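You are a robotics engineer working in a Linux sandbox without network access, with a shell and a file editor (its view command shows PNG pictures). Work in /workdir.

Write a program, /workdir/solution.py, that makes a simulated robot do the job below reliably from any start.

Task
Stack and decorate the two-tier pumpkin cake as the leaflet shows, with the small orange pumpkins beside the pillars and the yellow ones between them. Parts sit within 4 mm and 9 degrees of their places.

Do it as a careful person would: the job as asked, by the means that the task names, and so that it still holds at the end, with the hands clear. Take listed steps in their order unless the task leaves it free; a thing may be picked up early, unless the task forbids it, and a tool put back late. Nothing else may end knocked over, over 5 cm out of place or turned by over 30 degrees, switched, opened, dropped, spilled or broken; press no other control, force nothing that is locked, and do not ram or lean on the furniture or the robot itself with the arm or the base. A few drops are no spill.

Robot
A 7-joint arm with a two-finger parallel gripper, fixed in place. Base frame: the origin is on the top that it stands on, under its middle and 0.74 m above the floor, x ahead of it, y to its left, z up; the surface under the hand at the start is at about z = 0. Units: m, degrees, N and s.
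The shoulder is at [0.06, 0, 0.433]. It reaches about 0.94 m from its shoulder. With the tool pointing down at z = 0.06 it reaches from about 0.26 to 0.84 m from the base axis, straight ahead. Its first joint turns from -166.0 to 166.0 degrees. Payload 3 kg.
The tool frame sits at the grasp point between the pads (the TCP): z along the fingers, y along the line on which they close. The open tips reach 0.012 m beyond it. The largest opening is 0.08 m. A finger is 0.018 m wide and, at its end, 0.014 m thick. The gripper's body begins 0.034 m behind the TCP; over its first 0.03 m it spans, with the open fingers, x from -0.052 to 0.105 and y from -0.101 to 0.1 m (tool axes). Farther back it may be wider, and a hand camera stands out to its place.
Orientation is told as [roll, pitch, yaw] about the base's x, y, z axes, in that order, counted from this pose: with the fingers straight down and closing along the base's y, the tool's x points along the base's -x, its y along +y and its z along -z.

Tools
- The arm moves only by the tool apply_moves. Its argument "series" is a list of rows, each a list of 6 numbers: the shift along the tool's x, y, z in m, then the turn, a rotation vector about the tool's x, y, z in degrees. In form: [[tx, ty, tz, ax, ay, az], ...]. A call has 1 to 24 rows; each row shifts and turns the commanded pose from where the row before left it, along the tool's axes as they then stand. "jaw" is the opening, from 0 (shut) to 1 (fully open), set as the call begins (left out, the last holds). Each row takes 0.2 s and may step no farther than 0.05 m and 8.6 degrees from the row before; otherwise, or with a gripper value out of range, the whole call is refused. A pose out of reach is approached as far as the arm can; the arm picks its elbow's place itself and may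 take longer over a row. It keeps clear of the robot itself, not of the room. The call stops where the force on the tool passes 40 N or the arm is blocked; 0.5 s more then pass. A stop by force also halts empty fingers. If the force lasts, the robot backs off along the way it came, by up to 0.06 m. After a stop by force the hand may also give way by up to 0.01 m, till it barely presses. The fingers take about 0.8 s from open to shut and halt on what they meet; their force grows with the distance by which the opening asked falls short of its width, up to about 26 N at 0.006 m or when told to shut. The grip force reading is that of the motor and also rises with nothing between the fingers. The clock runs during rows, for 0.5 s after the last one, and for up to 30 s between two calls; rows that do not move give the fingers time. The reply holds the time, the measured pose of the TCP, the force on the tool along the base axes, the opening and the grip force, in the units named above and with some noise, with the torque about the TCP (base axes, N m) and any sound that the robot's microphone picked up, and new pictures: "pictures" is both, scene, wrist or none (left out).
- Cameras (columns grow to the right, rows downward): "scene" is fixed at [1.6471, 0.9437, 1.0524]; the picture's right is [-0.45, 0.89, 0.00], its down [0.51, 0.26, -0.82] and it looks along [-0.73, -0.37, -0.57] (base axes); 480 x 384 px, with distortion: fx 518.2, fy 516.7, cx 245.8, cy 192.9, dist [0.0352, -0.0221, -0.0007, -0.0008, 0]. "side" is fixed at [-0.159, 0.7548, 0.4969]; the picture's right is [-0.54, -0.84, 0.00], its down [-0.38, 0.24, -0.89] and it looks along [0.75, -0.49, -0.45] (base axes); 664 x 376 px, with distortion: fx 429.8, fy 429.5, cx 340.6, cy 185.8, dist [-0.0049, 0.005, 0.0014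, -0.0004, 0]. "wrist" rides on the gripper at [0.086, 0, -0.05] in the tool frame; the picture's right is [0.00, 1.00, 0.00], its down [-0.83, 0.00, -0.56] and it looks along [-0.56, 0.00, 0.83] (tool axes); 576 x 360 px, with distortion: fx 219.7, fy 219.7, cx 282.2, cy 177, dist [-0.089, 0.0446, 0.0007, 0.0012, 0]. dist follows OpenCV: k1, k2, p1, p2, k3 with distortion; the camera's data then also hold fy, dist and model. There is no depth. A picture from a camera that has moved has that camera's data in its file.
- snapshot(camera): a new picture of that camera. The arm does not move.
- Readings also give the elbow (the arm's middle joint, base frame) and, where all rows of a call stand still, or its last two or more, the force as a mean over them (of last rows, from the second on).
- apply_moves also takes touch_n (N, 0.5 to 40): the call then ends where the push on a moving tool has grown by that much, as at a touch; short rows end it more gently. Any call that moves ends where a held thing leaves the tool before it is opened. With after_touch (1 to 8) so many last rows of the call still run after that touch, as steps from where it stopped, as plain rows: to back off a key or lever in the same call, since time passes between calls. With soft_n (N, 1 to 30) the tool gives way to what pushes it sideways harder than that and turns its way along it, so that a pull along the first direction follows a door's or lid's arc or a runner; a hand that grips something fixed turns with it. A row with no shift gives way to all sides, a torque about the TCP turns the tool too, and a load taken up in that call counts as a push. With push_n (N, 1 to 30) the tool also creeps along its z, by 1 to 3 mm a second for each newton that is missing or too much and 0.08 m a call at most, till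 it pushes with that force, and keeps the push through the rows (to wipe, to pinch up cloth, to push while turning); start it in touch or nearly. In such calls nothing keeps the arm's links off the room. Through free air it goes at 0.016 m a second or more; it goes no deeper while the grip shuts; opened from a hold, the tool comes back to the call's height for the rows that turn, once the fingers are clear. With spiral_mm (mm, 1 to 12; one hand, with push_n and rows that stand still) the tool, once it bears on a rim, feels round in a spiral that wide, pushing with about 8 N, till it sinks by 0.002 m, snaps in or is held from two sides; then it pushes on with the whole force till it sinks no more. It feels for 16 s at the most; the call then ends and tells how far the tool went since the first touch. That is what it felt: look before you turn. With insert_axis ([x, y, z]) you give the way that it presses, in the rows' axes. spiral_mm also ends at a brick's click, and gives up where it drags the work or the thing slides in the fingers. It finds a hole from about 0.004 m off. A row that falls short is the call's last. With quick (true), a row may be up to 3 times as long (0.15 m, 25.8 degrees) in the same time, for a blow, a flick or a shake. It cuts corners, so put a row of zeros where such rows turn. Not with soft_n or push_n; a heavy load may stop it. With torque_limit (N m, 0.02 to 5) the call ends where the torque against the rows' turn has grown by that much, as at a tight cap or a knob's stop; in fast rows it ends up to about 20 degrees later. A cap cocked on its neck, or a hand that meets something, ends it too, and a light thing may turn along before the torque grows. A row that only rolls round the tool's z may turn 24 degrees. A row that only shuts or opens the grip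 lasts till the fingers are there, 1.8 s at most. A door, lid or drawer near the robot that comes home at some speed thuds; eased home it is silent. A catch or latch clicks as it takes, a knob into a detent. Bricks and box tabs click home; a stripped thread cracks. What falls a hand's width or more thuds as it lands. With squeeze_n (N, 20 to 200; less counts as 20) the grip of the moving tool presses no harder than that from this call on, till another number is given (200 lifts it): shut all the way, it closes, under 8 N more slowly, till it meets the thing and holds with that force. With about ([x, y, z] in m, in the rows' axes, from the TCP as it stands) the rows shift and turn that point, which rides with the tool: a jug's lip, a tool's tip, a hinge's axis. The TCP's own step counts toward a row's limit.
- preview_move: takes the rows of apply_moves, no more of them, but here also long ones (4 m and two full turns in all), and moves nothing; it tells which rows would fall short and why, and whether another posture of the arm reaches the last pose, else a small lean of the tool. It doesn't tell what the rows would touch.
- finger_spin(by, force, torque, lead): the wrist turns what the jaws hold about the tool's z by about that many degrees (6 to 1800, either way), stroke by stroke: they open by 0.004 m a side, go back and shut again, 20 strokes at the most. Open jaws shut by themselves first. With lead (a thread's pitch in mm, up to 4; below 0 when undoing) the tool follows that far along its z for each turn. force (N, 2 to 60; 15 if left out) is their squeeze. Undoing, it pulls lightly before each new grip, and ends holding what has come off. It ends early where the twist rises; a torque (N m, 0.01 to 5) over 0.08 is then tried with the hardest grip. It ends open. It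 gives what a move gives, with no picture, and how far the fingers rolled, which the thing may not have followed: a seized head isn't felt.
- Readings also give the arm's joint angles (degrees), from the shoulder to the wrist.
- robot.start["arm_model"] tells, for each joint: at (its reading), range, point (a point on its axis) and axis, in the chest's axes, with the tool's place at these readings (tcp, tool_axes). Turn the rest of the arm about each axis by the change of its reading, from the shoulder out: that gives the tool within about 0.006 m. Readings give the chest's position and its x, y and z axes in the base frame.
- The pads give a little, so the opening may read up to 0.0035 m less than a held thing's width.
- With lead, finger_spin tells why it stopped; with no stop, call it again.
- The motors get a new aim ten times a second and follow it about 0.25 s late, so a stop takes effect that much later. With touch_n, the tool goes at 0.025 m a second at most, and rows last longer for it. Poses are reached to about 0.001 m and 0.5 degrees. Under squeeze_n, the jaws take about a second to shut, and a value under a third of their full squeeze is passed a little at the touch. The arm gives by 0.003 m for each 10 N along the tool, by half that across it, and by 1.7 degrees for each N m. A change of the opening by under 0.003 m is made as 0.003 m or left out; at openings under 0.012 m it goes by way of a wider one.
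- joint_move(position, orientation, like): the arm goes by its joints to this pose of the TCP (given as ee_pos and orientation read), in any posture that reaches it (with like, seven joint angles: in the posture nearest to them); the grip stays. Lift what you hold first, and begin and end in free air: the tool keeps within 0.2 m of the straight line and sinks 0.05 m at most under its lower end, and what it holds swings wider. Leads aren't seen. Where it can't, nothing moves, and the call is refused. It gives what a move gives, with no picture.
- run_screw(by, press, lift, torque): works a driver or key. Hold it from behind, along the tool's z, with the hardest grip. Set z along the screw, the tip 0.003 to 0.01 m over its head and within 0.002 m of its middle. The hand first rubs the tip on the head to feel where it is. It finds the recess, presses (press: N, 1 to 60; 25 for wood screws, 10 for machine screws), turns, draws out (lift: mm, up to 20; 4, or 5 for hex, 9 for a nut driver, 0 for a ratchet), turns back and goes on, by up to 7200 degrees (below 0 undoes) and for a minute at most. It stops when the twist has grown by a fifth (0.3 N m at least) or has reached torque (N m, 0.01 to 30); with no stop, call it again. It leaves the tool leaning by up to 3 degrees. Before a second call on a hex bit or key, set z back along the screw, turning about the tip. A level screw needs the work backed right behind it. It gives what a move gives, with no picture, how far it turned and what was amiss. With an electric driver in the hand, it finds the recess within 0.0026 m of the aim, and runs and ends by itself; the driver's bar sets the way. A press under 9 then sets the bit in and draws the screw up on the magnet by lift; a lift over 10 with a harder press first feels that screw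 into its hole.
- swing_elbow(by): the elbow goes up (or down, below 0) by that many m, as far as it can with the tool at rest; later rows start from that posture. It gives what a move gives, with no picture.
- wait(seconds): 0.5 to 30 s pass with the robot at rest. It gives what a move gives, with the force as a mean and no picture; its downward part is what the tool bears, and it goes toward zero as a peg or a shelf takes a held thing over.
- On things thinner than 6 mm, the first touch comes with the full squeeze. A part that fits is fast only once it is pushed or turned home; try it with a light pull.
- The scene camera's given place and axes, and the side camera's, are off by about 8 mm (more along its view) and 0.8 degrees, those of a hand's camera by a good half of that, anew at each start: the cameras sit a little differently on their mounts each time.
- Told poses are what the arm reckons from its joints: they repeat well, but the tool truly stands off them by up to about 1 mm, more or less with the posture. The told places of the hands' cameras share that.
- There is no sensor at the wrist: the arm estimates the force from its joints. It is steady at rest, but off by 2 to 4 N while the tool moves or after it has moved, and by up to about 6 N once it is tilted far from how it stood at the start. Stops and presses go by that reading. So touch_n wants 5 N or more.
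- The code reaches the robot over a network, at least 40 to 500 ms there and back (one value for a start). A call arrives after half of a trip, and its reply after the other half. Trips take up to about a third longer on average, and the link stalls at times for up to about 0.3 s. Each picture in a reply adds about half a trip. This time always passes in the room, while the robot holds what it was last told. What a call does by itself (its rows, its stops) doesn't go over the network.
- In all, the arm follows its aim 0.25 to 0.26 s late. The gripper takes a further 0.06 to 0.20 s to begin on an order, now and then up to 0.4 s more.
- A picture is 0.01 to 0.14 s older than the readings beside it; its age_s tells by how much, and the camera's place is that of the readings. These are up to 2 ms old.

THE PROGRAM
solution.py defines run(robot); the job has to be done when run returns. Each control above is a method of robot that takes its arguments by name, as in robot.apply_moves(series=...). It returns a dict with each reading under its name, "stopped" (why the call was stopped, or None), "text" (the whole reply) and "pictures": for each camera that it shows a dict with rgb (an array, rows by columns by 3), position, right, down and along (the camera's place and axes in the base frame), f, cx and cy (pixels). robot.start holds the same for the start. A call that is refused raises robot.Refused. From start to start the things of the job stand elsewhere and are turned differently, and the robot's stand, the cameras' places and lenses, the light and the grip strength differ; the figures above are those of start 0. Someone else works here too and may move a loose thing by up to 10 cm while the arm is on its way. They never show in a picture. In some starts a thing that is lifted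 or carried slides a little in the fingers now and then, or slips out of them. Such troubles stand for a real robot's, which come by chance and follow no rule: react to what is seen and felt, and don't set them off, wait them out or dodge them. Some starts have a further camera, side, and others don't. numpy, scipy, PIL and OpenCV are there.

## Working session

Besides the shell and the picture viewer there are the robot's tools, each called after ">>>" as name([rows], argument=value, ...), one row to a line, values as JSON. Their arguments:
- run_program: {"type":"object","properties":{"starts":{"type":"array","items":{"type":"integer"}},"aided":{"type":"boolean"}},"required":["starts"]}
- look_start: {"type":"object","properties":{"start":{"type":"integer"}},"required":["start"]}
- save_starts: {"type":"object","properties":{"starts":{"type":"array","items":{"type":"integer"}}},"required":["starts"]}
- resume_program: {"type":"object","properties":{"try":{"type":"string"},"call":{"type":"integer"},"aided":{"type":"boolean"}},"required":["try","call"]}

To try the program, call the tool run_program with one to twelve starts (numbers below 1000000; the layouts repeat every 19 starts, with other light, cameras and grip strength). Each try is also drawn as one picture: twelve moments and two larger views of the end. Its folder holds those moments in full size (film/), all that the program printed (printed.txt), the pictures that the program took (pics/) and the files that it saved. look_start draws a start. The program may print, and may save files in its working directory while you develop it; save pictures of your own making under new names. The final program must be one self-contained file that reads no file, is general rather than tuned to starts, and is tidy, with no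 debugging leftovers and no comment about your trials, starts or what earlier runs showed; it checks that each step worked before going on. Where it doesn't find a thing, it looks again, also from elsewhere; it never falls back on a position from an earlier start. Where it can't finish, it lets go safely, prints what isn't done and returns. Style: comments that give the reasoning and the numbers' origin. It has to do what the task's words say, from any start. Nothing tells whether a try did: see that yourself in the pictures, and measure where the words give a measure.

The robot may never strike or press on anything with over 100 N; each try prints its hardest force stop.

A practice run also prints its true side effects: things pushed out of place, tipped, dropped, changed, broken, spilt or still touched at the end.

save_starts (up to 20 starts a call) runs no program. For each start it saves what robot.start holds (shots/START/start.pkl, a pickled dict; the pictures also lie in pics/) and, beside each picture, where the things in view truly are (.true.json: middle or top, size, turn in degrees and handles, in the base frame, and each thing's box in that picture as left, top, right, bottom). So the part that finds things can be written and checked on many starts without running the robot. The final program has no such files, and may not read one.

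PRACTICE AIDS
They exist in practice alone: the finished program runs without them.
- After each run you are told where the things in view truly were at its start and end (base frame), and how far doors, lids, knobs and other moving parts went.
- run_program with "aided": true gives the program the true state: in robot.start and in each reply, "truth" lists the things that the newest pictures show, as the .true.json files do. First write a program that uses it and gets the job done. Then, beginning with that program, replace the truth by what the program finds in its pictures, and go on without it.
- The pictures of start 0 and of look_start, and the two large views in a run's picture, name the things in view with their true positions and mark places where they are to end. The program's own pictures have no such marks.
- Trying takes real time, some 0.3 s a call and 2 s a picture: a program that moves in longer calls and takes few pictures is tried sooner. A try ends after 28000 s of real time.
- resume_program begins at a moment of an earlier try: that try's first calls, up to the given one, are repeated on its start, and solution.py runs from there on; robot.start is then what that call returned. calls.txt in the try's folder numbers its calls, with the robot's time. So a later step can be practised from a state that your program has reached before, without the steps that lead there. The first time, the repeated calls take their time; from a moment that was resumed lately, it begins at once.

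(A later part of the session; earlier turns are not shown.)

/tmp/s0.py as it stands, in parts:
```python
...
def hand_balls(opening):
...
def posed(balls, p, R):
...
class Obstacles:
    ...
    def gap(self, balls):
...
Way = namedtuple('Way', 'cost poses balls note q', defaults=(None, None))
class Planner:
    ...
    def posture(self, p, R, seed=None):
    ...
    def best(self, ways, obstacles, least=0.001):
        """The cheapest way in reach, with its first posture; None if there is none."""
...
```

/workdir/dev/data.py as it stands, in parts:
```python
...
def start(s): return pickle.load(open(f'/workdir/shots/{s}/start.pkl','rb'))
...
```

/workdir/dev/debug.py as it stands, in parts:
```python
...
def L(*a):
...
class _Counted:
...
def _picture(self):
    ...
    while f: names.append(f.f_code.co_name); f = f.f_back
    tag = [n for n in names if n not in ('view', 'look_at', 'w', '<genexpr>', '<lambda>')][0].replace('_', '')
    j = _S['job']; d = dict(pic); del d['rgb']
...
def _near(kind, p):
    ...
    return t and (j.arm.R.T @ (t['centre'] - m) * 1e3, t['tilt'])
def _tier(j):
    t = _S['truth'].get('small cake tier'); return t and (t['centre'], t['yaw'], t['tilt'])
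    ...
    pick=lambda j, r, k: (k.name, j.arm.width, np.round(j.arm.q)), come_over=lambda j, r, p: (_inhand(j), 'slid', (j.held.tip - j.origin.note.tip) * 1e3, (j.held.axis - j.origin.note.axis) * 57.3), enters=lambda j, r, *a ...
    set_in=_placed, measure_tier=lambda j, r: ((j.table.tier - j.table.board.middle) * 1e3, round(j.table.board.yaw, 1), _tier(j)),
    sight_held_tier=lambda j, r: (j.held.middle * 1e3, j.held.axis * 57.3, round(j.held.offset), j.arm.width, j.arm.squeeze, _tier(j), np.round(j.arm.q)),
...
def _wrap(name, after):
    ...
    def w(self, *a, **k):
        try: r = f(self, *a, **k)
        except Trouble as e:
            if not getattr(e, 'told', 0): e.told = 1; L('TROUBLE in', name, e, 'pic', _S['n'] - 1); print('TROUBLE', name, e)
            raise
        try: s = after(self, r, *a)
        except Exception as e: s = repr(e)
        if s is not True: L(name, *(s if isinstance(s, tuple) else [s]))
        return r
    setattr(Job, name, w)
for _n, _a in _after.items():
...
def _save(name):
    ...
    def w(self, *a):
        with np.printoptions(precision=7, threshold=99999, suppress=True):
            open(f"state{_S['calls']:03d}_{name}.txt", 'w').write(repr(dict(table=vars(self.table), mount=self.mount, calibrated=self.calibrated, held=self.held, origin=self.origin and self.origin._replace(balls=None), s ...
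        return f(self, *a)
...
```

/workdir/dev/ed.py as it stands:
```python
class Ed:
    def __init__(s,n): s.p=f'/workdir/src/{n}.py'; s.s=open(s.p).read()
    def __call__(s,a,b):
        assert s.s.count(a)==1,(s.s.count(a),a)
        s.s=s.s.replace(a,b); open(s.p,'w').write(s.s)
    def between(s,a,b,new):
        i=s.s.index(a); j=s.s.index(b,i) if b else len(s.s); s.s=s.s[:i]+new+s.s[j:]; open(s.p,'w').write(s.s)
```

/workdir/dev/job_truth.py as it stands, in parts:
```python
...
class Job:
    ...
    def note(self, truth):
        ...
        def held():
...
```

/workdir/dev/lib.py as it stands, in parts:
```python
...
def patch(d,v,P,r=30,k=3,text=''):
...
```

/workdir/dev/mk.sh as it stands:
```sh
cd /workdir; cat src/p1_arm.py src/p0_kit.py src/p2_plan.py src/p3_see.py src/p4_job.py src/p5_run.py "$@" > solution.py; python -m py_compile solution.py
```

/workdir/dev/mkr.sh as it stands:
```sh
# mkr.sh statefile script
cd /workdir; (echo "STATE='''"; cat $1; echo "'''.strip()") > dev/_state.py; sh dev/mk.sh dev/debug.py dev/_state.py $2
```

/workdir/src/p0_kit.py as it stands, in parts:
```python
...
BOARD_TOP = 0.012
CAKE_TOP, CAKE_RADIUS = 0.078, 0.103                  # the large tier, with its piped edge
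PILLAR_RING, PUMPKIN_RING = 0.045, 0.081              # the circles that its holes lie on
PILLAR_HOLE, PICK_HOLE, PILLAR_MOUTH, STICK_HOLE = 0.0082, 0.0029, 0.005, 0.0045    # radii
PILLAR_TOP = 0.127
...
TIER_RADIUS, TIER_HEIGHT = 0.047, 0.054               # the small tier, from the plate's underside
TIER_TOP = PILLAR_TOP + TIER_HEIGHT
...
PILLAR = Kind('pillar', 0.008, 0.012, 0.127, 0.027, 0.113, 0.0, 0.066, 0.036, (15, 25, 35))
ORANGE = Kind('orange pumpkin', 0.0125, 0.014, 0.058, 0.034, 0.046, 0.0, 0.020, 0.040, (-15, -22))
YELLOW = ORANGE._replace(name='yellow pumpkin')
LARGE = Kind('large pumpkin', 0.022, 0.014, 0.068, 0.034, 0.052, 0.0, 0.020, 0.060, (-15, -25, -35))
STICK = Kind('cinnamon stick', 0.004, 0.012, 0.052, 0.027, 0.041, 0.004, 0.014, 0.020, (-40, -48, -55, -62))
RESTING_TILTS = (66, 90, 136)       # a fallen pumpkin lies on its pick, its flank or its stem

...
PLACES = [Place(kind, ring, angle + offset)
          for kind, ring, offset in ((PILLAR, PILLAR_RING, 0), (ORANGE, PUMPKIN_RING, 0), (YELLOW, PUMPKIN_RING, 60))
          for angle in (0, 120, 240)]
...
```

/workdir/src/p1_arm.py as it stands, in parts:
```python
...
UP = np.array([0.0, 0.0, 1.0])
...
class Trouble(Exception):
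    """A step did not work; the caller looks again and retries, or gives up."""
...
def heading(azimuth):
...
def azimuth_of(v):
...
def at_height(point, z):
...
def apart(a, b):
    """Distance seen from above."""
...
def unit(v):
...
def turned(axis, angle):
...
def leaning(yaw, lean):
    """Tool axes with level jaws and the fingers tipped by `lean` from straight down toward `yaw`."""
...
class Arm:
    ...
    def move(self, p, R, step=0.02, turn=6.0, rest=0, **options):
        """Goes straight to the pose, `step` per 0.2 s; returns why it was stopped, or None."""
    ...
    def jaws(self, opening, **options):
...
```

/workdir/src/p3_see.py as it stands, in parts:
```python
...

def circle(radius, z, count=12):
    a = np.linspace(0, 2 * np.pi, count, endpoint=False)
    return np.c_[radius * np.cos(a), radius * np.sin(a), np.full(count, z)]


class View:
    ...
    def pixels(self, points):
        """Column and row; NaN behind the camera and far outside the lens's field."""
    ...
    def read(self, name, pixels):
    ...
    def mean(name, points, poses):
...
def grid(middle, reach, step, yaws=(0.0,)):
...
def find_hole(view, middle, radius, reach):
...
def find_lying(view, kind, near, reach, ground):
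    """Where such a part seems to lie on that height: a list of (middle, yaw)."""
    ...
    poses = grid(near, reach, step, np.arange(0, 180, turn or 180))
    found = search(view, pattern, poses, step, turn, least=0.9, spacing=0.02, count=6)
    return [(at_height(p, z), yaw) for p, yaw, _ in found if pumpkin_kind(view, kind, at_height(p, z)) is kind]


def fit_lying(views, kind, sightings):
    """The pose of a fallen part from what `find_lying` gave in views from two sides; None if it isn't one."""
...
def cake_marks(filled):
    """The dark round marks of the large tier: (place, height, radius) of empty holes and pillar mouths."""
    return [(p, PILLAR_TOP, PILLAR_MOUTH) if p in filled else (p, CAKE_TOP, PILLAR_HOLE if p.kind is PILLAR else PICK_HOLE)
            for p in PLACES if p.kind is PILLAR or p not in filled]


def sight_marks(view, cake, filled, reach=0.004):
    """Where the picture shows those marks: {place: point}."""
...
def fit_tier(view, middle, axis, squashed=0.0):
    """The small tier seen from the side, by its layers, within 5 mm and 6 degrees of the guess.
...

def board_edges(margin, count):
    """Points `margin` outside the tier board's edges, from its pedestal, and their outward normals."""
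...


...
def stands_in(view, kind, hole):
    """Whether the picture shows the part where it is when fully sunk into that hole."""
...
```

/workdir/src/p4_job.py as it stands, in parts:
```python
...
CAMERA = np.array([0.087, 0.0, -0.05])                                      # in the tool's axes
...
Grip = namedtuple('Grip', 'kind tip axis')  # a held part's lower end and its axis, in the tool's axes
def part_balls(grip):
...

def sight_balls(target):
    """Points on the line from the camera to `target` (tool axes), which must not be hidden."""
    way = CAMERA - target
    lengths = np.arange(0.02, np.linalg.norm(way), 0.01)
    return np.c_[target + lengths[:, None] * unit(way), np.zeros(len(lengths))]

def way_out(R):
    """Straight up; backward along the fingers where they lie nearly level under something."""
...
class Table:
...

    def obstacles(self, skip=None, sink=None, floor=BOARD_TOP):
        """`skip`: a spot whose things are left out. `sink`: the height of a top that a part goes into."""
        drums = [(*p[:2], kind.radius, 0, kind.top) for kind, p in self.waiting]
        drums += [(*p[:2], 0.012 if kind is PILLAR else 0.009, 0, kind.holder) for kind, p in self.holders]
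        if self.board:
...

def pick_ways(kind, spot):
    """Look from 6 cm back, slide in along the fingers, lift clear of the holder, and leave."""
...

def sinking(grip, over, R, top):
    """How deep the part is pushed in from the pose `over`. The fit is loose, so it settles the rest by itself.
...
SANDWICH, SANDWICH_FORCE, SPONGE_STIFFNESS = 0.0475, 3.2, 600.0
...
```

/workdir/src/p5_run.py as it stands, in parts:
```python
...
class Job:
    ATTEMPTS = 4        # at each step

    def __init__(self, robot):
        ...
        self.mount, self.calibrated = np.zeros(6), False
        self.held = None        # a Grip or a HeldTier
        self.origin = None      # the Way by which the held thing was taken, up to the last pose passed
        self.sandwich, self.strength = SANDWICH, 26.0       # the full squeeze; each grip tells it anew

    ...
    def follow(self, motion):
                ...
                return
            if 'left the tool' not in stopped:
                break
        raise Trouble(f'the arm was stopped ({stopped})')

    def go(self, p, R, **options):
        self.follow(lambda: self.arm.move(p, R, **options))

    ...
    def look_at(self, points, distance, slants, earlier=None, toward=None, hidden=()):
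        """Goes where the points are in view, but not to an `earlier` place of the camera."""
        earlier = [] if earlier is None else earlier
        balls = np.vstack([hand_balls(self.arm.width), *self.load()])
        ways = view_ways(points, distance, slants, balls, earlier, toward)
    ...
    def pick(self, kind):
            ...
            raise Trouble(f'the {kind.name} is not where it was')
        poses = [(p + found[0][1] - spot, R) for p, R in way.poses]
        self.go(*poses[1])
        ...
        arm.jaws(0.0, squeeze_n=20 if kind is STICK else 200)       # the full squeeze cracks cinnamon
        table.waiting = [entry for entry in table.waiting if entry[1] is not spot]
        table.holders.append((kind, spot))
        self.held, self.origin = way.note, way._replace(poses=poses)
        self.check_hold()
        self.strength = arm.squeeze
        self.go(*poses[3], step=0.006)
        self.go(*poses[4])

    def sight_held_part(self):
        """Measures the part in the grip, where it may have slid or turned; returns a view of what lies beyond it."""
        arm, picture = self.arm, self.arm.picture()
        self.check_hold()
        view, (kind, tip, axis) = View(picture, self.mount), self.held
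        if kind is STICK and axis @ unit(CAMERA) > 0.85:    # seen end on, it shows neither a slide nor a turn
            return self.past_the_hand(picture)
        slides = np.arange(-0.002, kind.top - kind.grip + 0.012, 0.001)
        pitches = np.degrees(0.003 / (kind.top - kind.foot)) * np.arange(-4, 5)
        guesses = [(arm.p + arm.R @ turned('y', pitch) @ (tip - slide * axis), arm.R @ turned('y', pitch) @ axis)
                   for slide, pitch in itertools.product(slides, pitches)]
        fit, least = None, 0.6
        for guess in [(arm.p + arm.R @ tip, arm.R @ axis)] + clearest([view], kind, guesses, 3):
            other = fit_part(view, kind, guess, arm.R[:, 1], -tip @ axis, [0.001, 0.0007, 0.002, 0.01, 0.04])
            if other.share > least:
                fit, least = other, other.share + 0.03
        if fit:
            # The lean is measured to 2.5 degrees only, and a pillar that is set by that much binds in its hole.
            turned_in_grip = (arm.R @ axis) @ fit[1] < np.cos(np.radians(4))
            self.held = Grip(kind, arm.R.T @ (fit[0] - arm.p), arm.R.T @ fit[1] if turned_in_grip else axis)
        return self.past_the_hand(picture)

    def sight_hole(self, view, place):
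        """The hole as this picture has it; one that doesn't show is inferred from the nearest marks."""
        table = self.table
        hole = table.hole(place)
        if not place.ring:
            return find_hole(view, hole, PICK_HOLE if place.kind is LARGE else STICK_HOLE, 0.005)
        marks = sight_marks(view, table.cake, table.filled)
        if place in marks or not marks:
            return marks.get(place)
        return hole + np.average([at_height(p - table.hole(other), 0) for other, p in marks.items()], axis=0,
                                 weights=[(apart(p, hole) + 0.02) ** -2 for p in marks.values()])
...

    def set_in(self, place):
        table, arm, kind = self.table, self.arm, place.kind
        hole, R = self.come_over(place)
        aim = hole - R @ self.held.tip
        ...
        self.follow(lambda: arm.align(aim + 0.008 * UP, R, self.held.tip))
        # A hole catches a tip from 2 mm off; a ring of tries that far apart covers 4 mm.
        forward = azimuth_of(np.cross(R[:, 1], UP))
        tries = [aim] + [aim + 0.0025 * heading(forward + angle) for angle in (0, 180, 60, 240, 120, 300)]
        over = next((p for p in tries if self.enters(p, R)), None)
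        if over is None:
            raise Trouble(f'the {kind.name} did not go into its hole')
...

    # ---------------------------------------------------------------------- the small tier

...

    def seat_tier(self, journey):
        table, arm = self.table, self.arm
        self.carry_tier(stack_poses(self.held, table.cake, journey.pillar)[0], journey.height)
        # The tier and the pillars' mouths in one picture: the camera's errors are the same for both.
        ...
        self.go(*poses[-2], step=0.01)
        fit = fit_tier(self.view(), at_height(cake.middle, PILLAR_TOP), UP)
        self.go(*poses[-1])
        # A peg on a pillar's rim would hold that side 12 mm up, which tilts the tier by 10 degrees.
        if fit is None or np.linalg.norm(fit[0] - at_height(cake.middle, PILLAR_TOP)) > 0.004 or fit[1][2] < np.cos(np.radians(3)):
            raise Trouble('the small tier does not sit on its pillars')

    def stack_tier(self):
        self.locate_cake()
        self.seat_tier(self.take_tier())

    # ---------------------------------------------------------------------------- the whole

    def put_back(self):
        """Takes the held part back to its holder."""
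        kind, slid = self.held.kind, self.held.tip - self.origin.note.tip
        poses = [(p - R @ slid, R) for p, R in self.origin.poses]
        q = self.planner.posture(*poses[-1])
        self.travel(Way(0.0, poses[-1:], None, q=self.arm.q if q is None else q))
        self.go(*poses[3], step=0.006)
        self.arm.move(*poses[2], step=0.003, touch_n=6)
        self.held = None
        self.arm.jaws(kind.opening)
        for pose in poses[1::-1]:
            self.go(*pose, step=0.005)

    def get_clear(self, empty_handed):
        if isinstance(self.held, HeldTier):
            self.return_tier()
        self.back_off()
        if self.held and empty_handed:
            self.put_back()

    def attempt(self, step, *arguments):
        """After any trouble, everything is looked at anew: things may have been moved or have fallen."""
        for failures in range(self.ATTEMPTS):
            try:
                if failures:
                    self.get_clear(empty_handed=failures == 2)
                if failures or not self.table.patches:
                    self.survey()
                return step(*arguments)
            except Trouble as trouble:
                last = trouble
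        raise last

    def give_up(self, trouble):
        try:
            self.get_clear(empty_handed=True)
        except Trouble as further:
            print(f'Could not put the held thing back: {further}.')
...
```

View /workdir/dev/a.png

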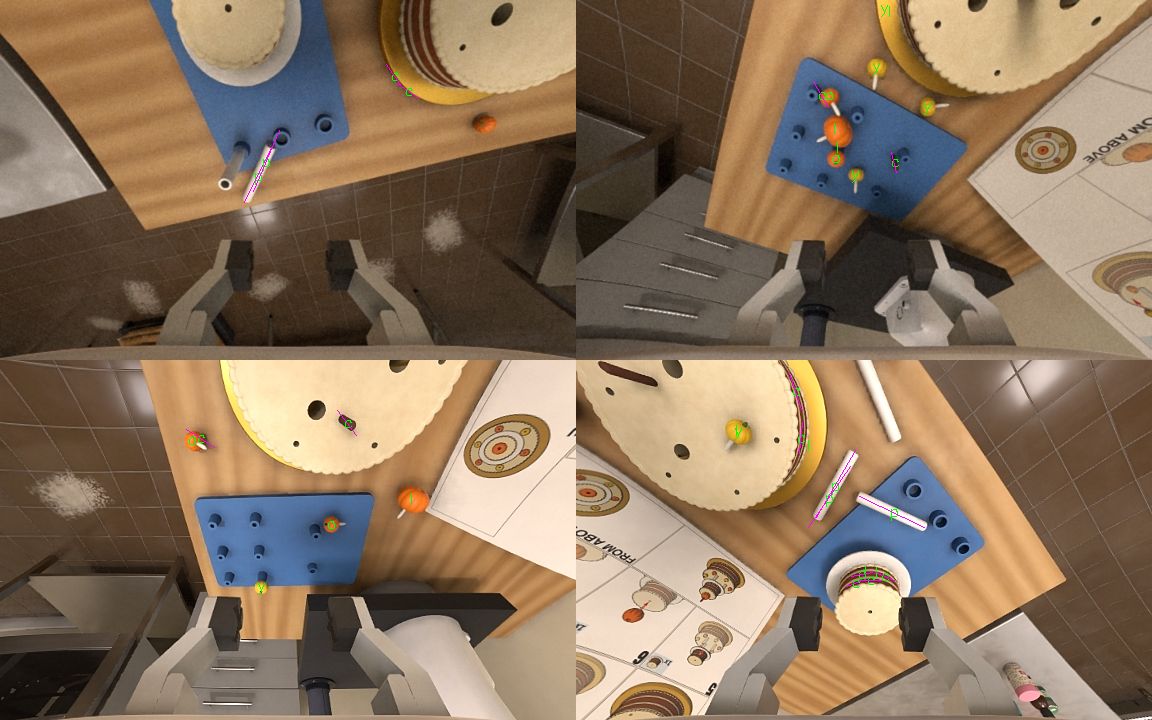

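```bash
cd /workdir/dev; sed -n 53,66p ../src/p1_arm.py; python - <<'E'
from ed import Ed
e=Ed('p3_see')
e("count=6)\n    return [(at_height(p, z), yaw)","count=12)\n    return [(at_height(p, z), yaw)")
s=open('../src/p4_job.py').read()
a=s.index("def pick_ways("); b=s.index("def sinking(")
new='''def taking(kind, tip, axis, R, short, rise, cost):
    """Look from 6 cm back, slide in along the fingers, lift by `rise`, and leave."""
    fingers = R[:, 2]
    grasp = tip + (kind.grip - kind.foot) * axis - short * fingers
    grip = Grip(kind, R.T @ (tip - grasp), R.T @ axis)
    spread, shut = hand_balls(kind.opening), hand_balls(2 * kind.radius)
    sight = sight_balls(grip.tip + (kind.top - kind.foot) * grip.axis + [0, 0, 0.06])
    lifted = grasp + rise * UP
    poses = [grasp - 0.06 * fingers, grasp - 0.025 * fingers, grasp, lifted, lifted + 0.05 * way_out(R)]
    balls = [np.vstack([spread, sight]), spread, spread, shut, np.vstack([shut, part_balls(grip)])]
    return Way(cost, [(p, R) for p in poses], balls, grip)


def pick_ways(kind, spot):
    """Out of its holder."""
    for (rank, lean), yaw in itertools.product(enumerate(kind.leans), range(0, 360, 15 if kind is not STICK else 6)):
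        yield taking(kind, at_height(spot, kind.foot), UP, leaning(yaw, lean), kind.short,
                     kind.holder - kind.foot + 0.002, 0.1 * rank)


def lean_of(axis):
    """The hand's lean at which a part with that axis (tool axes) stands upright."""
    return np.degrees(np.arctan2(-axis[0], -axis[2]))


def fallen_ways(kind, tip, axis):
    """The jaws close across its axis; the less the hand then has to lean at the cake, the better."""
    for end, lean, short in itertools.product((0, 180), range(-45, 46, 5), (0.0, 0.003, 0.006, 0.009)):
        R = leaning(azimuth_of(axis) + end, lean)
        yield taking(kind, tip, axis, R, short, 0.02, abs(lean_of(R.T @ axis) + 15) / 30 + short / 0.004)


def laying_ways(grip, patches):
    """Ways of taking a part, held like this, from the inside of a board; a pumpkin lies on its pick there."""
    kind, spots = grip.kind, np.vstack(patches)
    inside = [spot for spot in spots if (np.linalg.norm(spots - spot, axis=1) < 0.05).sum() > 17]
    tilt = 90 if kind in (PILLAR, STICK) else RESTING_TILTS[0]
    lean = lean_of(grip.axis) - np.sign(lean_of(grip.axis)) * tilt
    for spot, yaw in itertools.product(inside[::2], range(0, 360, 30)):
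        R = leaning(yaw, lean)
        balls = posed(part_balls(grip), np.zeros(3), R)
        grasp = at_height(spot, BOARD_TOP + 0.0015 - (balls[:, 2] - balls[:, 3]).min())
        yield taking(kind, grasp + R @ grip.tip, R @ grip.axis, R, grip.tip[2] + (kind.grip - kind.foot) * grip.axis[2], 0.02, 0.0)


def upright(grip, yaw):
    """The tool's axes with which the held part stands upright."""
    R = leaning(yaw, lean_of(grip.axis))
    return Rotation.from_rotvec(np.cross(R @ grip.axis, UP)).as_matrix() @ R


'''
s=s[:a]+new+s[b:]
s=s.replace('''def sight_balls(target):
    """Points on the line from the camera to `target` (tool axes), which must not be hidden."""
    way = CAMERA - target
    lengths = np.arange(0.02, np.linalg.norm(way), 0.01)
''','''def sight_balls(target, camera=CAMERA, first=0.02):
    """Points on the line from `target` to the camera, which must not be hidden."""
    way = camera - target
    lengths = np.arange(first, np.linalg.norm(way), 0.01)
''')
s=s.replace('''    def obstacles(self, skip=None, sink=None, floor=BOARD_TOP):
        """`skip`: a spot whose things are left out. `sink`: the height of a top that a part goes into."""
        drums = [(*p[:2], kind.radius, 0, kind.top) for kind, p in self.waiting]
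''','''    def obstacles(self, skip=None, sink=None, floor=BOARD_TOP, more=()):
        """`skip`: a spot whose things are left out. `sink`: the height of a top that a part goes into."""
        drums = [*more] + [(*p[:2], kind.radius, 0, kind.top) for kind, p in self.waiting]
''')
open('../src/p4_job.py','w').write(s)
e=Ed('p0_kit')
e("PILLAR_RING, PUMPKIN_RING","GOLD_TOP, GOLD_RADIUS = 0.004, 0.122                  # the card under it\nPILLAR_RING, PUMPKIN_RING")

e=Ed('p5_run')
e("    ATTEMPTS = 4        # at each step","    ATTEMPTS = 7        # at each step; a fallen part may take four of them")
e("""        self.sandwich, self.strength =""","""        self.lost_at = None     # where a part left the hand, till it has been looked for
        self.sandwich, self.strength =""")
e("""            self.held = None
            raise Trouble('the thing is not in the fingers')
""","""            kind, self.held, self.lost_at = self.held.kind, None, self.arm.p
            raise Trouble(f'the {kind.name} is not in the fingers')
""")
e("""            if 'left the tool' not in stopped:
                break
""","""            if 'left the tool' not in stopped:
                break
            if isinstance(self.held, HeldTier) and self.sandwich_force() < 0.3 * SANDWICH_FORCE:
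                self.held = None
                raise Trouble('the small tier slipped out of the grip')
""")
s=open('../src/p5_run.py').read()
a=s.index("        poses = [(p + found[0][1] - spot, R)"); b=s.index("    def sight_held_part(")
s=s[:a]+'''        table.waiting = [entry for entry in table.waiting if entry[1] is not spot]
        table.holders.append((kind, spot))
        self.take(way._replace(poses=[(p + found[0][1] - spot, R) for p, R in way.poses]))

    def take(self, way, **options):
        arm, kind = self.arm, way.note.kind
        self.go(*way.poses[1])
        self.go(*way.poses[2], **(options or {'step': 0.008}))
        arm.jaws(0.0, squeeze_n=20 if kind is STICK else 200)       # the full squeeze cracks cinnamon
        self.held, self.origin = way.note, way
        self.check_hold()
        self.strength = arm.squeeze
        self.go(*way.poses[3], step=0.006)
        self.go(*way.poses[4])

    def fallen_candidates(self, kind, spots):
        """What looks like that part and is not a known thing: (middle, yaw, the height that it lies on)."""
        table, earlier = self.table, []
        for spot in spots:
            view = self.look_at(at_height(spot, 0) + circle(0.18, 0), 0.36, (5, 15, 28), earlier)
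            grounds = [(spot, 0.22, BOARD_TOP / 2), (table.cake.middle, CAKE_RADIUS, CAKE_TOP)]
            for middle, reach, ground in grounds + [(table.cake.middle, TIER_RADIUS, TIER_TOP)] * bool(table.stacked):
                for p, yaw in find_lying(view, kind, middle, reach, ground):
                    if apart(p, middle) < reach and table.obstacles(floor=0.0).gap(sight_balls(p, view.origin, 0.0)) > -0.002:
                        yield p, yaw, ground

    def find_fallen(self, kind):
        """Looks where it was lost, then twice over the table; returns its pose and two near views of it."""
        spots = [self.table.cake.middle] + [patch.mean(axis=0) for patch in self.table.patches]
        spots, self.lost_at, tried = [self.lost_at] * (self.lost_at is not None) + 2 * spots, None, []
        for middle, yaw, ground in self.fallen_candidates(kind, spots):
            if sum(apart(middle, other) < 0.02 for other in tried) < 2:
                tried.append(middle)
                # A pillar's mouth only shows from its own end.
                sides = (yaw, yaw + 180) if kind in (PILLAR, STICK) else azimuth_of(middle) + np.array([-70, 70])
                earlier = []
                views = [self.look_at(middle + circle(0.06, 0), 0.19, (32, 22, 12), earlier, side) for side in sides]
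                sightings = [find_lying(view, kind, middle, 0.02, ground) for view in views]
                fit = all(sightings) and fit_lying(views, kind, [found[0] for found in sightings])
                if fit:
                    return fit, views
        raise Trouble(f'no {kind.name} was found')

    def pick_up(self, kind):
        """Takes a part that has fallen."""
        table = self.table
        (tip, axis, _), views = self.find_fallen(kind)
        if axis[2] > np.cos(np.radians(25)):
            raise Trouble(f'the {kind.name} stands in a holder')
        # The fingers may have to go down to the table, so the boards' edges count.
        near = grid(tip + (kind.grip - kind.foot) * axis, 0.07, 0.005) + BOARD_TOP * UP
        blue = np.any([view.read('blue', view.pixels(near)) > 0.5 for view in views], axis=0)
        flat = [(x, y, 0.004, 0, BOARD_TOP) for x, y, _ in near[blue]] + [(*table.cake.middle[:2], GOLD_RADIUS, 0, GOLD_TOP)]
        way = self.plan(fallen_ways(kind, tip, axis), table.obstacles(floor=0.0, more=flat), f'the fallen {kind.name}')
        self.arm.jaws(kind.opening)
        self.travel(way)
        self.take(way, step=0.003, touch_n=12)
        self.origin = self.planner.best(laying_ways(self.held, table.patches), table.obstacles()) or way

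'''+s[b:]
a=s.index("        earlier = []\n        if not (stands_in("); b=s.index("    # ---------------------------------------------------------------------- the small tier")
s=s[:a]+'''        return stands_in(self.view(), kind, hole)

    def confirm(self, place):
        """Looks from elsewhere. A hole counts as taken, and is kept clear of, till it is seen empty."""
        table, kind, earlier = self.table, place.kind, []
        hole = table.hole(place)
        for _ in range(3):
            view = self.look_at(hole + circle(0.04, 0.02), 0.2, (30, 40), earlier)
            if stands_in(view, kind, hole):
                return
            if find_hole(view, hole, HOLES[kind], 0.002) is not None:
                table.filled.remove(place)
                del table.stacked[len(table.stacked) - (not place.ring):]
                self.lost_at = hole
                break
        raise Trouble(f'the {kind.name} does not stand in its hole')

    def add_part(self, place):
        if place in self.table.filled:
            return self.confirm(place)
        if self.held is None:
            in_holder = self.lost_at is None and any(kind is place.kind for kind, _ in self.table.waiting)
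            (self.pick if in_holder else self.pick_up)(place.kind)
        if not self.set_in(place):
            self.confirm(place)

'''+s[b:]
open('../src/p5_run.py','w').write(s)
e=Ed('p5_run')
e("""    def set_in(self, place):
""","""    def set_in(self, place):
        \"\"\"Returns whether the part is then seen in its place.\"\"\"
""")
e("PICK_HOLE if place.kind is LARGE else STICK_HOLE","HOLES[place.kind]")
e("""        marks = sight_marks(view, table.cake, table.filled)
        if place in marks""","""        marks = sight_marks(view, table.cake, table.filled)
        if place in marks""")
e("""        hole = table.hole(place)
        if not place.ring:
            return find_hole""","""        hole = table.hole(place)
        if unit(view.origin - hole)[2] < 0.5:       # at so flat a look, a mm of height counts as two ahead
            return None
        if not place.ring:
            return find_hole""")
e("""        fit = fit_tier(self.view(), at_height(cake.middle, PILLAR_TOP), UP)
        self.go(*poses[-1])
        # A peg on a pillar's rim would hold that side 12 mm up, which tilts the tier by 10 degrees.
        if fit is None or np.linalg.norm(fit[0] - at_height(cake.middle, PILLAR_TOP)) > 0.004 or fit[1][2] < np.cos(np.radians(3)):
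            raise Trouble('the small tier does not sit on its pillars')

    def stack_tier(self):
        self.locate_cake()
        self.seat_tier(self.take_tier())
""","""        view = self.view()
        self.go(*poses[-1])
        return sits_on_pillars(view, cake)

    def stack_tier(self):
        table, earlier = self.table, []
        if not table.stacked:
            self.locate_cake()
            if self.seat_tier(self.take_tier()):
                return
        points = table.cake.middle + circle(TIER_RADIUS, PILLAR_TOP + TIER_HEIGHT / 2)
        if not any(sits_on_pillars(self.look_at(points, 0.2, (55, 45), earlier), table.cake) for _ in range(3)):
            raise Trouble('the small tier does not sit on its pillars')
""")
e("""    def seat_tier(self, journey):
""","""    def seat_tier(self, journey):
        \"\"\"Returns whether the tier is then seen in its place.\"\"\"
""")
s=open('../src/p5_run.py').read()
a=s.index("    def put_back("); b=s.index("    def give_up(")
s=s[:a]+'''    def put_back(self):
        """Takes the held part back to its holder; one that had fallen is laid down so that it can be taken better."""
        arm, planned = self.arm, self.origin.note
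        poses = [(p - R @ (self.held.tip - planned.tip), R) for p, R in self.origin.poses]
        self.travel(self.plan([Way(0.0, poses[-1:], self.origin.balls[-1:])], self.table.obstacles(), 'put it down', -0.01))
        (grasp, R), lifted = poses[2], poses[3][0]
        for shift in NEAR_MISSES:
            self.go(lifted + shift, R, step=0.006)
            arm.move(grasp + shift, R, step=0.002, touch_n=10)
            if arm.p[2] < grasp[2] + 0.006:
                break
        self.held, self.lost_at = None, None if (R @ planned.axis)[2] > 0.9 else arm.p
        arm.jaws(planned.kind.opening)
        for p, R in poses[1::-1]:
            self.go(p + shift, R, step=0.005)

    def get_clear(self, empty_handed):
        if isinstance(self.held, HeldTier):
            self.return_tier()
        self.back_off()
        if self.held and empty_handed:
            self.put_back()

    def attempt(self, step, *arguments):
        """After a trouble everything is looked at anew, as things may have been moved; a lost part is sought first."""
        for failures in range(self.ATTEMPTS):
            try:
                if failures:
                    self.get_clear(empty_handed=failures % 2 == 0)
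                if (failures or not self.table.patches) and self.lost_at is None:
                    self.survey()
                return step(*arguments)
            except Exception as trouble:    # also a refused call, or a picture that upsets a fit
                last = trouble
        raise Trouble(last)

'''+s[b:]
s=s.replace("""        # A hole catches a tip from 2 mm off; a ring of tries that far apart covers 4 mm.
        forward = azimuth_of(np.cross(R[:, 1], UP))
        tries = [aim] + [aim + 0.0025 * heading(forward + angle) for angle in (0, 180, 60, 240, 120, 300)]
""","""        tries = aim + NEAR_MISSES @ turned('z', azimuth_of(np.cross(R[:, 1], UP))).T
""")
s=s.replace("""        except Trouble as further:""","""        except Exception as further:""")
open('../src/p5_run.py','w').write(s)
e=Ed('p4_job')
e("""def sinking(grip""","""# A hole catches a tip from 2 mm off; a ring of tries that far apart covers 4 mm.
NEAR_MISSES = np.array([np.zeros(3)] + [0.0025 * heading(angle) for angle in (0, 180, 60, 240, 120, 300)])


def sinking(grip""")
e=Ed('p0_kit')
e("RESTING_TILTS =","HOLES = {PILLAR: PILLAR_HOLE, ORANGE: PICK_HOLE, YELLOW: PICK_HOLE, LARGE: PICK_HOLE, STICK: STICK_HOLE}\nRESTING_TILTS =")
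e=Ed('p3_see')
e("PILLAR_HOLE if p.kind is PILLAR else PICK_HOLE)","HOLES[p.kind])")
e("""def board_edges(""","""def sits_on_pillars(view, cake):
    \"\"\"A peg on a pillar's rim would hold that side 12 mm up, which tilts the tier by 10 degrees.\"\"\"
    seat = at_height(cake.middle, PILLAR_TOP)
    fit = fit_tier(view, seat, UP)
    return fit is not None and np.linalg.norm(fit[0] - seat) < 0.004 and fit[1][2] > np.cos(np.radians(3))


def board_edges(""")
s=open('debug.py').read()
s=s.replace("except Trouble as e:\n            if not getattr(e, 'told', 0): e.told = 1; L('TROUBLE in', name, e, 'pic', _S['n'] - 1); print('TROUBLE', name, e)","except Exception as e:\n            if not getattr(e, 'told', 0):\n                e.told = 1; L('TROUBLE in', name, e, 'pic', _S['n'] - 1); print('TROUBLE', name, str(e)[:60])\n                if not isinstance(e, Trouble): print('EXCEPTION'); L(traceback.format_exc())")
s=s.replace("    set_in=_placed,","    find_fallen=lambda j, r, k: (k.name, _lying(k, r[0])), pick_up=lambda j, r, k: (j.arm.width, round(lean_of(j.held.axis)), j.held.tip * 1e3), confirm=lambda j, r, p: '', add_part=lambda j, r, p: True, survey=lambda j, r: True,\n    set_in=_placed,")
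s=s.replace("def _tier(j):","def _lying(k, f):\n    m = f.tip + f.axis * (k.top - k.foot) / 2; t = _near(k, m)\n    return t and (m * 1e3, 'err', (t['centre'] - m) * 1e3, 'tilt', round(np.degrees(np.arccos(f.axis[2]))), t['tilt'], 'share', round(f.share, 2))\ndef _tier(j):")
s=s.replace("origin=self.origin and self.origin._replace(balls=None), ","origin=self.origin and self.origin._replace(balls=[np.array([[0, 0, 0, 0.]])] * 5), lost_at=self.lost_at, ")
s=s.replace("'<genexpr>', '<lambda>')","'<genexpr>', '<lambda>', '<listcomp>')")
open('debug.py','w').write(s)
E
cd ..; sh dev/mk.sh dev/debug.py
```

```text
def leaning(yaw, lean):
    """Tool axes with level jaws and the fingers tipped by `lean` from straight down toward `yaw`."""
    return turned('z', yaw) @ turned('y', -lean) @ FINGERS_DOWN


def sideways(azimuth, pitch):
    """Tool axes with one finger above the other, coming from `azimuth`, `pitch` below level."""
    out, s, c = heading(azimuth), np.sin(np.radians(pitch)), np.cos(np.radians(pitch))
    y, z = c * UP - s * out, -c * out - s * UP
    return np.stack([np.cross(y, z), y, z], axis=1)
```

```bash
cd /workdir/dev; python - <<'E'
from ed import Ed
e=Ed('p4_job')
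e("""    spread, shut = hand_balls(kind.opening), hand_balls(2 * kind.radius)
    sight""","""    spread, holding = hand_balls(kind.opening), np.vstack([hand_balls(2 * kind.radius), part_balls(grip)])
    sight""")
e("""    balls = [np.vstack([spread, sight]), spread, spread, shut, np.vstack([shut, part_balls(grip)])]
    return Way(cost, [(p, R) for p in poses], balls, grip)
""","""    return Way(cost, [(p, R) for p in poses], [np.vstack([spread, sight]), spread, spread, holding, holding], grip)
""")
e("""        yield taking(kind, grasp + R @ grip.tip, R @ grip.axis, R, grip.tip[2] + (kind.grip - kind.foot) * grip.axis[2], 0.02, 0.0)
""","""        yield taking(kind, grasp + R @ grip.tip, R @ grip.axis, R, short, 0.01, 0.0)
""")
e("""    lean = lean_of(grip.axis) - np.sign(lean_of(grip.axis)) * tilt
""","""    lean = lean_of(grip.axis) - np.sign(lean_of(grip.axis)) * tilt
    short = (grip.tip + (kind.grip - kind.foot) * grip.axis)[2]
""")
E
cat > drop.py <<'E'
_pick = Job.pick; _S['dropped'] = 0; _S['want'] = False
def _dpick(job, kind):
    _pick(job, kind)
    if not _S['want']: return
    _S['want'] = False; arm = job.arm; a = arm.p; b = job.table.cake.middle; rng = _S['rng']
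    share = rng.uniform(0.1, 0.6) if rng.random() < 0.8 else rng.uniform(0.6, 0.8)
    p = at_height(a + share * (b - a), max(a[2], 0.13 + 0.09 * (kind is PILLAR) + 0.08 * (kind in (LARGE, STICK))) + rng.uniform(0, 0.02))
    if p[1] > 0.33: p[1] = 0.33
    R = turned('z', rng.uniform(-20, 20)) @ arm.R @ turned('y', 12 * (kind is PILLAR))
    q = job.planner.posture(p, R, arm.q)
    if q is not None: job.travel(Way(0, [(p, R)], None, q=q))
    arm.jaws(kind.opening); arm.jaws(0.0); L('DROP', kind.name, arm.p * 1e3); job.check_hold()
Job.pick = _dpick
def run(robot):
    _S['job'] = job = Job(_Counted(robot)); _S['rng'] = np.random.default_rng(int(robot.start['ee_pos'][0] * 1e4) + SEED)
    job.glance()
    for place in PLACES:
        _S['want'] = True
        try: job.attempt(job.add_part, place); L('DONE', place.kind.name)
        except Trouble as e:
            L('GAVE UP', place.kind.name, e); print('GAVE UP', place.kind.name)
            try: job.get_clear(True)
            except Trouble: job.held = None; job.arm.jaws(0.06)
            job.lost_at = None
            break
E
echo "SEED=0" > e.py; cd ..; sh dev/mk.sh dev/debug.py dev/drop.py dev/e.py
```

```text
(no output)
```

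>>> run_program(starts=[0,1], aided=true)

```text
start 0: the program ran to its end; ended at 391 s after 206 calls; force stops 0; side effects: none; picture: runs/177_start0/film.png
truly, at the start (base frame, m): cake pillar middle [0.684, 0.355, 0.07], turned -177.0 degrees; cake pillar middle [0.749, 0.358, 0.07], turned -177.0 degrees; cake pillar middle [0.814, 0.362, 0.07], turned -177.0 degrees; small sugar pumpkin middle [0.262, 0.37, 0.036], turned -178.0 degrees; small sugar pumpkin middle [0.198, 0.368, 0.036], turned -178.0 degrees; small sugar pumpkin middle [0.2, 0.303, 0.036], turned -178.0 degrees; small sugar pumpkin middle [0.265, 0.305, 0.036], turned -178.0 degrees; small sugar pumpkin middle [0.133, 0.365, 0.036], turned -178.0 degrees; small sugar pumpkin middle [0.135, 0.3, 0.036], turned -178.0 degrees; small cake tier middle [0.757, 0.209, 0.073], turned -177.0 degrees; large sugar pumpkin middle [0.244, 0.21, 0.041], turned -178.0 degrees; cinnamon stick middle [0.159, 0.206, 0.032], turned -178.0 degrees; cake leaflet middle [0.465, -0.025, 0.133], turned 180.0 degrees; large cake tier middle [0.465, 0.255, 0.039], turned -180.0 degrees
truly, at the end (base frame, m): cake pillar middle [0.648, 0.288, 0.019], turned -117.0 degrees; cake pillar middle [0.749, 0.358, 0.07], turned -177.0 degrees; cake pillar middle [0.814, 0.362, 0.07], turned -177.0 degrees; small sugar pumpkin middle [0.262, 0.37, 0.036], turned -178.0 degrees; small sugar pumpkin middle [0.198, 0.368, 0.036], turned -178.0 degrees; small sugar pumpkin middle [0.2, 0.303, 0.036], turned -178.0 degrees; small sugar pumpkin middle [0.265, 0.305, 0.036], turned -178.0 degrees; small sugar pumpkin middle [0.133, 0.365, 0.036], turned -178.0 degrees; small sugar pumpkin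 middle [0.135, 0.3, 0.036], turned -178.0 degrees; small cake tier middle [0.757, 0.209, 0.073], turned -177.0 degrees; large sugar pumpkin middle [0.244, 0.21, 0.041], turned -178.0 degrees; cinnamon stick middle [0.159, 0.206, 0.032], turned -178.0 degrees; tier board middle [0.755, 0.243, 0.026], turned -177.0 degrees; large cake tier middle [0.465, 0.255, 0.039], turned -180.0 degrees; cake leaflet middle [0.465, -0.025, 0.133], turned 180.0 degrees
TROUBLE add_part the pillar is not in the fingers
TROUBLE set_in the pillar stuck in its hole
TROUBLE set_in the pillar stuck in its hole
TROUBLE set_in the pillar stuck in its hole
TROUBLE come_over there is no free way to the hole
TROUBLE overview the arm was stopped (the arm was blocked (forearm on somethi
TROUBLE set_in the pillar stuck in its hole
GAVE UP pillar

start 1: the program ran to its end; ended at 604 s after 285 calls; force stops 0; side effects: none; picture: runs/177_start1/film.png
truly, at the start (base frame, m): cake pillar middle [0.724, -0.263, 0.07], turned 140.0 degrees; cake pillar middle [0.773, -0.305, 0.07], turned 140.0 degrees; cake pillar middle [0.823, -0.348, 0.07], turned 140.0 degrees; small sugar pumpkin middle [0.424, 0.072, 0.036], turned 138.0 degrees; small sugar pumpkin middle [0.376, 0.116, 0.036], turned 138.0 degrees; small sugar pumpkin middle [0.332, 0.068, 0.036], turned 138.0 degrees; small sugar pumpkin middle [0.38, 0.024, 0.036], turned 138.0 degrees; small sugar pumpkin middle [0.328, 0.16, 0.036], turned 138.0 degrees; small sugar pumpkin middle [0.284, 0.112, 0.036], turned 138.0 degrees; small cake tier middle [0.676, -0.42, 0.073], turned 140.0 degrees; large sugar pumpkin middle [0.297, -0.029, 0.041], turned 138.0 degrees; cinnamon stick middle [0.235, 0.028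, 0.032], turned 138.0 degrees; large cake tier middle [0.474, -0.184, 0.039], turned 135.0 degrees; cake leaflet middle [0.275, -0.379, 0.133], turned 134.0 degrees; decoration board middle [0.302, 0.035, 0.017], turned 138.0 degrees
truly, at the end (base frame, m): cake pillar middle [0.687, -0.323, 0.019], turned 112.0 degrees; cake pillar middle [0.462, -0.141, 0.07], turned -111.0 degrees; cake pillar middle [0.696, -0.274, 0.022], turned -112.0 degrees; small sugar pumpkin middle [0.424, 0.072, 0.036], turned 138.0 degrees; small sugar pumpkin middle [0.376, 0.116, 0.036], turned 138.0 degrees; small sugar pumpkin middle [0.332, 0.068, 0.036], turned 138.0 degrees; small sugar pumpkin middle [0.38, 0.024, 0.036], turned 138.0 degrees; small sugar pumpkin middle [0.328, 0.16, 0.036], turned 138.0 degrees; small sugar pumpkin middle [0.284, 0.112, 0.036], turned 138.0 degrees; small cake tier middle [0.676, -0.42, 0.073], turned 140.0 degrees; large sugar pumpkin middle [0.297, -0.029, 0.041], turned 138.0 degrees; cinnamon stick middle [0.235, 0.028, 0.032], turned 138.0 degrees; tier board middle [0.699, -0.393, 0.026], turned 140.0 degrees; large cake tier middle [0.474, -0.184, 0.039], turned 135.0 degrees
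TROUBLE add_part the pillar is not in the fingers
TROUBLE set_in the pillar stuck in its hole
TROUBLE put_back no free path for the arm
TROUBLE set_in the pillar stuck in its hole
TROUBLE pick_up there is no free way to the fallen pillar
TROUBLE add_part the pillar is not in the fingers
TROUBLE pick_up there is no free way to the fallen pillar
TROUBLE pick_up there is no free way to the fallen pillar
TROUBLE pick_up there is no free way to the fallen pillar
TROUBLE pick the pillar is not where it was
TROUBLE pick_up there is no free way to the fallen pillar
TROUBLE pick the pillar is not where it was
GAVE UP pillar
```

```bash
cd /workdir/runs; for d in $(ls -d 1[7-9]* | tail -2); do echo == $d; grep -v "back_off\|overview\|locate_cake\|SOUND\|glance\|calibrate\|not in the fingers\| pick " $d/log.txt | cut -c1-150 | head -50; done
```

```text
== 177_start0
   31 c14 look_at_boards [] 11 True pics 7
   51 c25 DROP pillar [565.1 301.  222.1]
   64 c31 find_fallen pillar (array([618.9, 326.2,  25.2]), 'err', array([-0.9, -1.2, -6.2]), 'tilt', 101, 90, 'share', np.float64(0.72))
   78 c38 pick_up 0.014 -101 [-99.1   0.  -10.3]
   90 c45 come_over (array([ 4.3, -1. , -1.4]), 1) slid [-6.2  1.7 18.7] [  1.   -0.3 -10.5]
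  104 c57    STOP apply_moves stopped in row 2: the force on the tool changed by as much as was aske [2.0, -6.5, -0.8]
  107 c58 TROUBLE in set_in the pillar stuck in its hole pic 12
  127 c67 put_back 
  143 c73 find_fallen pillar (array([641.4, 294.7,  18.9]), 'err', array([ 0.6, -0.7, -0.9]), 'tilt', 79, 79, 'share', np.float64(0.85))
  158 c80 pick_up 0.014 -89 [-101.    -0.     2.2]
  167 c84 come_over (array([ 2.3, -1.7, -4.3]), 1) slid [-2.2  1.5  5.8] [0. 0. 0.]
  180 c95 enters MISS
  190 c103    STOP apply_moves stopped in row 2: the force on the tool changed by as much as was aske [1.4, -6.7, -1.0]
  192 c104 TROUBLE in set_in the pillar stuck in its hole pic 16
  208 c113 look_at_boards [] 10 True pics 21
  212 c115 come_over (array([ 5.1,  1.8, -6.6]), 1) slid [-4.5 -1.8  6.4] [0. 0. 0.]
  224 c125    STOP apply_moves stopped in row 2: the force on the tool changed by as much as was aske [0.2, -1.7, -0.4]
  226 c126 TROUBLE in set_in the pillar stuck in its hole pic 21
  248 c135 put_back 
  263 c141 find_fallen pillar (array([644.7, 292.5,  18.4]), 'err', array([ 0.3, -0.5, -0.4]), 'tilt', 102, 79, 'share', np.float64(0.95))
  275 c148 pick_up 0.0144 122 [ 85.6   0.  -44.6]
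  275 c148 TROUBLE in come_over there is no free way to the hole pic 24
  282 c153    STOP joint_move the arm was blocked (forearm on something outside); the commanded pose [-2.2, 5.1, -0.7]
  300 c160 put_back 
  314 c166 find_fallen pillar (array([643.9, 291.3,  19.6]), 'err', array([ 1.1, -0.3, -1.6]), 'tilt', 82, 79, 'share', np.float64(0.92))
  334 c173 pick_up 0.014 -92 [-100.9    0.    -0.5]
  352 c183 come_over (array([ 7.2,  1.2, -9. ]), 3) slid [-7.7 -1.7  9.8] [0. 0. 0.]
  366 c195    STOP apply_moves stopped in row 2: the force on the tool changed by as much as was aske [0.3, -2.2, -0.2]
  369 c196 TROUBLE in set_in the pillar stuck in its hole pic 32
  369 c196 GAVE UP pillar the pillar stuck in its hole
  391 c205 put_back 
== 177_start1
   28 c14 look_at_boards [] 11 True pics 7
   45 c25 DROP pillar [ 606.6 -226.4  222.3]
   61 c31 find_fallen pillar (array([ 672.6, -166.7,    6.3]), 'err', array([-2.6,  0.7,  0.7]), 'tilt', 92, 90, 'share', np.float64(0.96))
   77 c38 pick_up 0.0143 -92 [-100.9   -0.     4.8]
   87 c42 come_over (array([ 4.6,  0.9, -4.3]), 5) slid [-6.7 -0.5  7.6] [-0.  0. -0.]
   98 c52    STOP apply_moves stopped in row 5: the force on the tool changed by as much as was aske [-0.3, -0.6, -0.9]
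  102 c53 TROUBLE in set_in the pillar stuck in its hole pic 11
  104 c54 TROUBLE in put_back no free path for the arm pic 11
  125 c64 look_at_boards [] 10 True pics 17
  133 c67 come_over (array([ 8.3, -0.3, -5.5]), 6) slid [-10.4   0.5   9.5] [-0.  0. -0.]
  144 c77    STOP apply_moves stopped in row 2: the force on the tool changed by as much as was aske [2.0, -1.1, -2.7]
  147 c78 TROUBLE in set_in the pillar stuck in its hole pic 17
  165 c86 put_back 
  179 c92 find_fallen pillar (array([ 683.8, -318.4,   16.4]), 'err', array([0.2, 0.4, 2.6]), 'tilt', 94, 90, 'share', np.float64(1.0))
  179 c92 TROUBLE in pick_up there is no free way to the fallen pillar pic 20
  230 c112 look_at_boards ['pillar'] 10 True pics 31
  248 c122 come_over (array([ 0.6,  0.8, -0.6]), 0) slid [ 0.8 -0.9  0.8] [0. 0. 0.]
  268 c138 set_in [-1.1 -0.4] [0.012, 0.127] 0
  268 c138 DONE pillar
  286 c149 DROP pillar [ 648.  -265.6  221.1]
  301 c155 find_fallen pillar (array([ 698.4, -275.6,   27.7]), 'err', array([-2.4,  1.6, -5.7]), 'tilt', 94, 84, 'share', np.float64(0.85))
  301 c155 TROUBLE in pick_up there is no free way to the fallen pillar pic 37
  350 c175 look_at_boards ['pillar'] 8 True pics 48
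  368 c183 find_fallen pillar (array([ 697.6, -275.3,   25.2]), 'err', array([-1.6,  1.3, -3.2]), 'tilt', 106, 84, 'share', np.float64(0.81))
  368 c183 TROUBLE in pick_up there is no free way to the fallen pillar pic 51
  416 c203 look_at_boards ['pillar'] 10 True pics 62
  438 c211 find_fallen pillar (array([ 697.5, -275.1,   25.1]), 'err', array([-1.5,  1.1, -3.1]), 'tilt', 107, 84, 'share', np.float64(0.87))
  438 c211 TROUBLE in pick_up there is no free way to the fallen pillar pic 65
  482 c231 look_at_boards ['pillar'] 9 True pics 76
  531 c254 look_at_boards ['pillar'] 8 True pics 87
  550 c262 find_fallen pillar (array([ 696.9, -275. ,   22.9]), 'err', array([-0.9,  1. , -0.9]), 'tilt', 87, 84, 'share', np.float64(0.94))
  550 c262 TROUBLE in pick_up there is no free way to the fallen pillar pic 90
  597 c282 look_at_boards ['pillar'] 9 True pics 101
  604 c285 GAVE UP pillar the pillar is not where it was
```

```bash
cd /workdir/runs; awk '$1>=146 && $1<=156' 177_start0/all.txt | cut -c1-140; sed -n 150,154p 177_start0/calls.txt | cut -c1-260; grep -n "blocked" 177_start0/printed.txt | cut -c1-200; ls 177_start0/film | head -14 | tr '\n' ' '
```

```text
146 apply 3 jaw 0.0000 272.2 [0.6056, 0.2934, 0.0178] [-0.1, -19.9, 178.2] [0.3, 0.8, 1.6] 0.0144 26.3 
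147 apply 4  273.6 [0.6054, 0.2928, 0.0375] [-0.1, -20.0, 178.2] [1.2, -1.2, 0.4] 0.0144 26.3 
148 apply 3  274.9 [0.6051, 0.2939, 0.0875] [-0.1, -20.0, 178.2] [-0.1, -0.3, -0.1] 0.0144 25.8 
149 joint 0  278.9 [0.4641, 0.2826, 0.4133] [0.1, 18.2, 90.4] [1.7, -0.2, -0.3] 0.0144 25.9 
150 apply 1  279.8 [0.4642, 0.2827, 0.4133] [0.1, 18.2, 89.9] [1.9, -0.1, 0.2] 0.0144 26.2 
151 joint 0  281.3 [0.5002, 0.1242, 0.3937] [0.2, 32.7, 90.1] [0.4, -1.2, 1.4] 0.0144 25.8 
152 apply 1  282.2 [0.4999, 0.1251, 0.3942] [-0.1, 33.1, 90.0] [0.1, -1.3, 1.0] 0.0144 25.9 
153 joint 0  285.4 [0.6231, -0.0209, 0.4078] [0.4, 21.1, 90.9] [-2.2, 5.1, -0.7] 0.0144 25.9 the arm was blocked (forearm on somethin
154 joint 0  288.2 [0.6053, 0.294, 0.4072] [0.0, -19.7, 178.3] [1.2, -0.5, 1.1] 0.0144 26.1 
155 joint 0  289.9 [0.6053, 0.2934, 0.0878] [0.0, -20.2, 178.0] [0.4, 0.4, 2.7] 0.0144 26.2 
156 apply 9  292.3 [0.6059, 0.2935, 0.0378] [0.1, -20.2, 178.0] [1.1, -0.1, 1.3] 0.0144 26.5 
150 279.8 s apply_moves
151 281.3 s joint_move
152 282.2 s apply_moves
153 285.4 s joint_move
154 288.2 s joint_move
6:TROUBLE overview the arm was stopped (the arm was blocked (forearm on somethi
00_0s.png 01_26s.png 02_44s.png 03_69s.png 04_89s.png 05_115s.png 06_136s.png 07_176s.png 08_207s.png 09_263s.png 10_313s.png 11_391s.png 
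```

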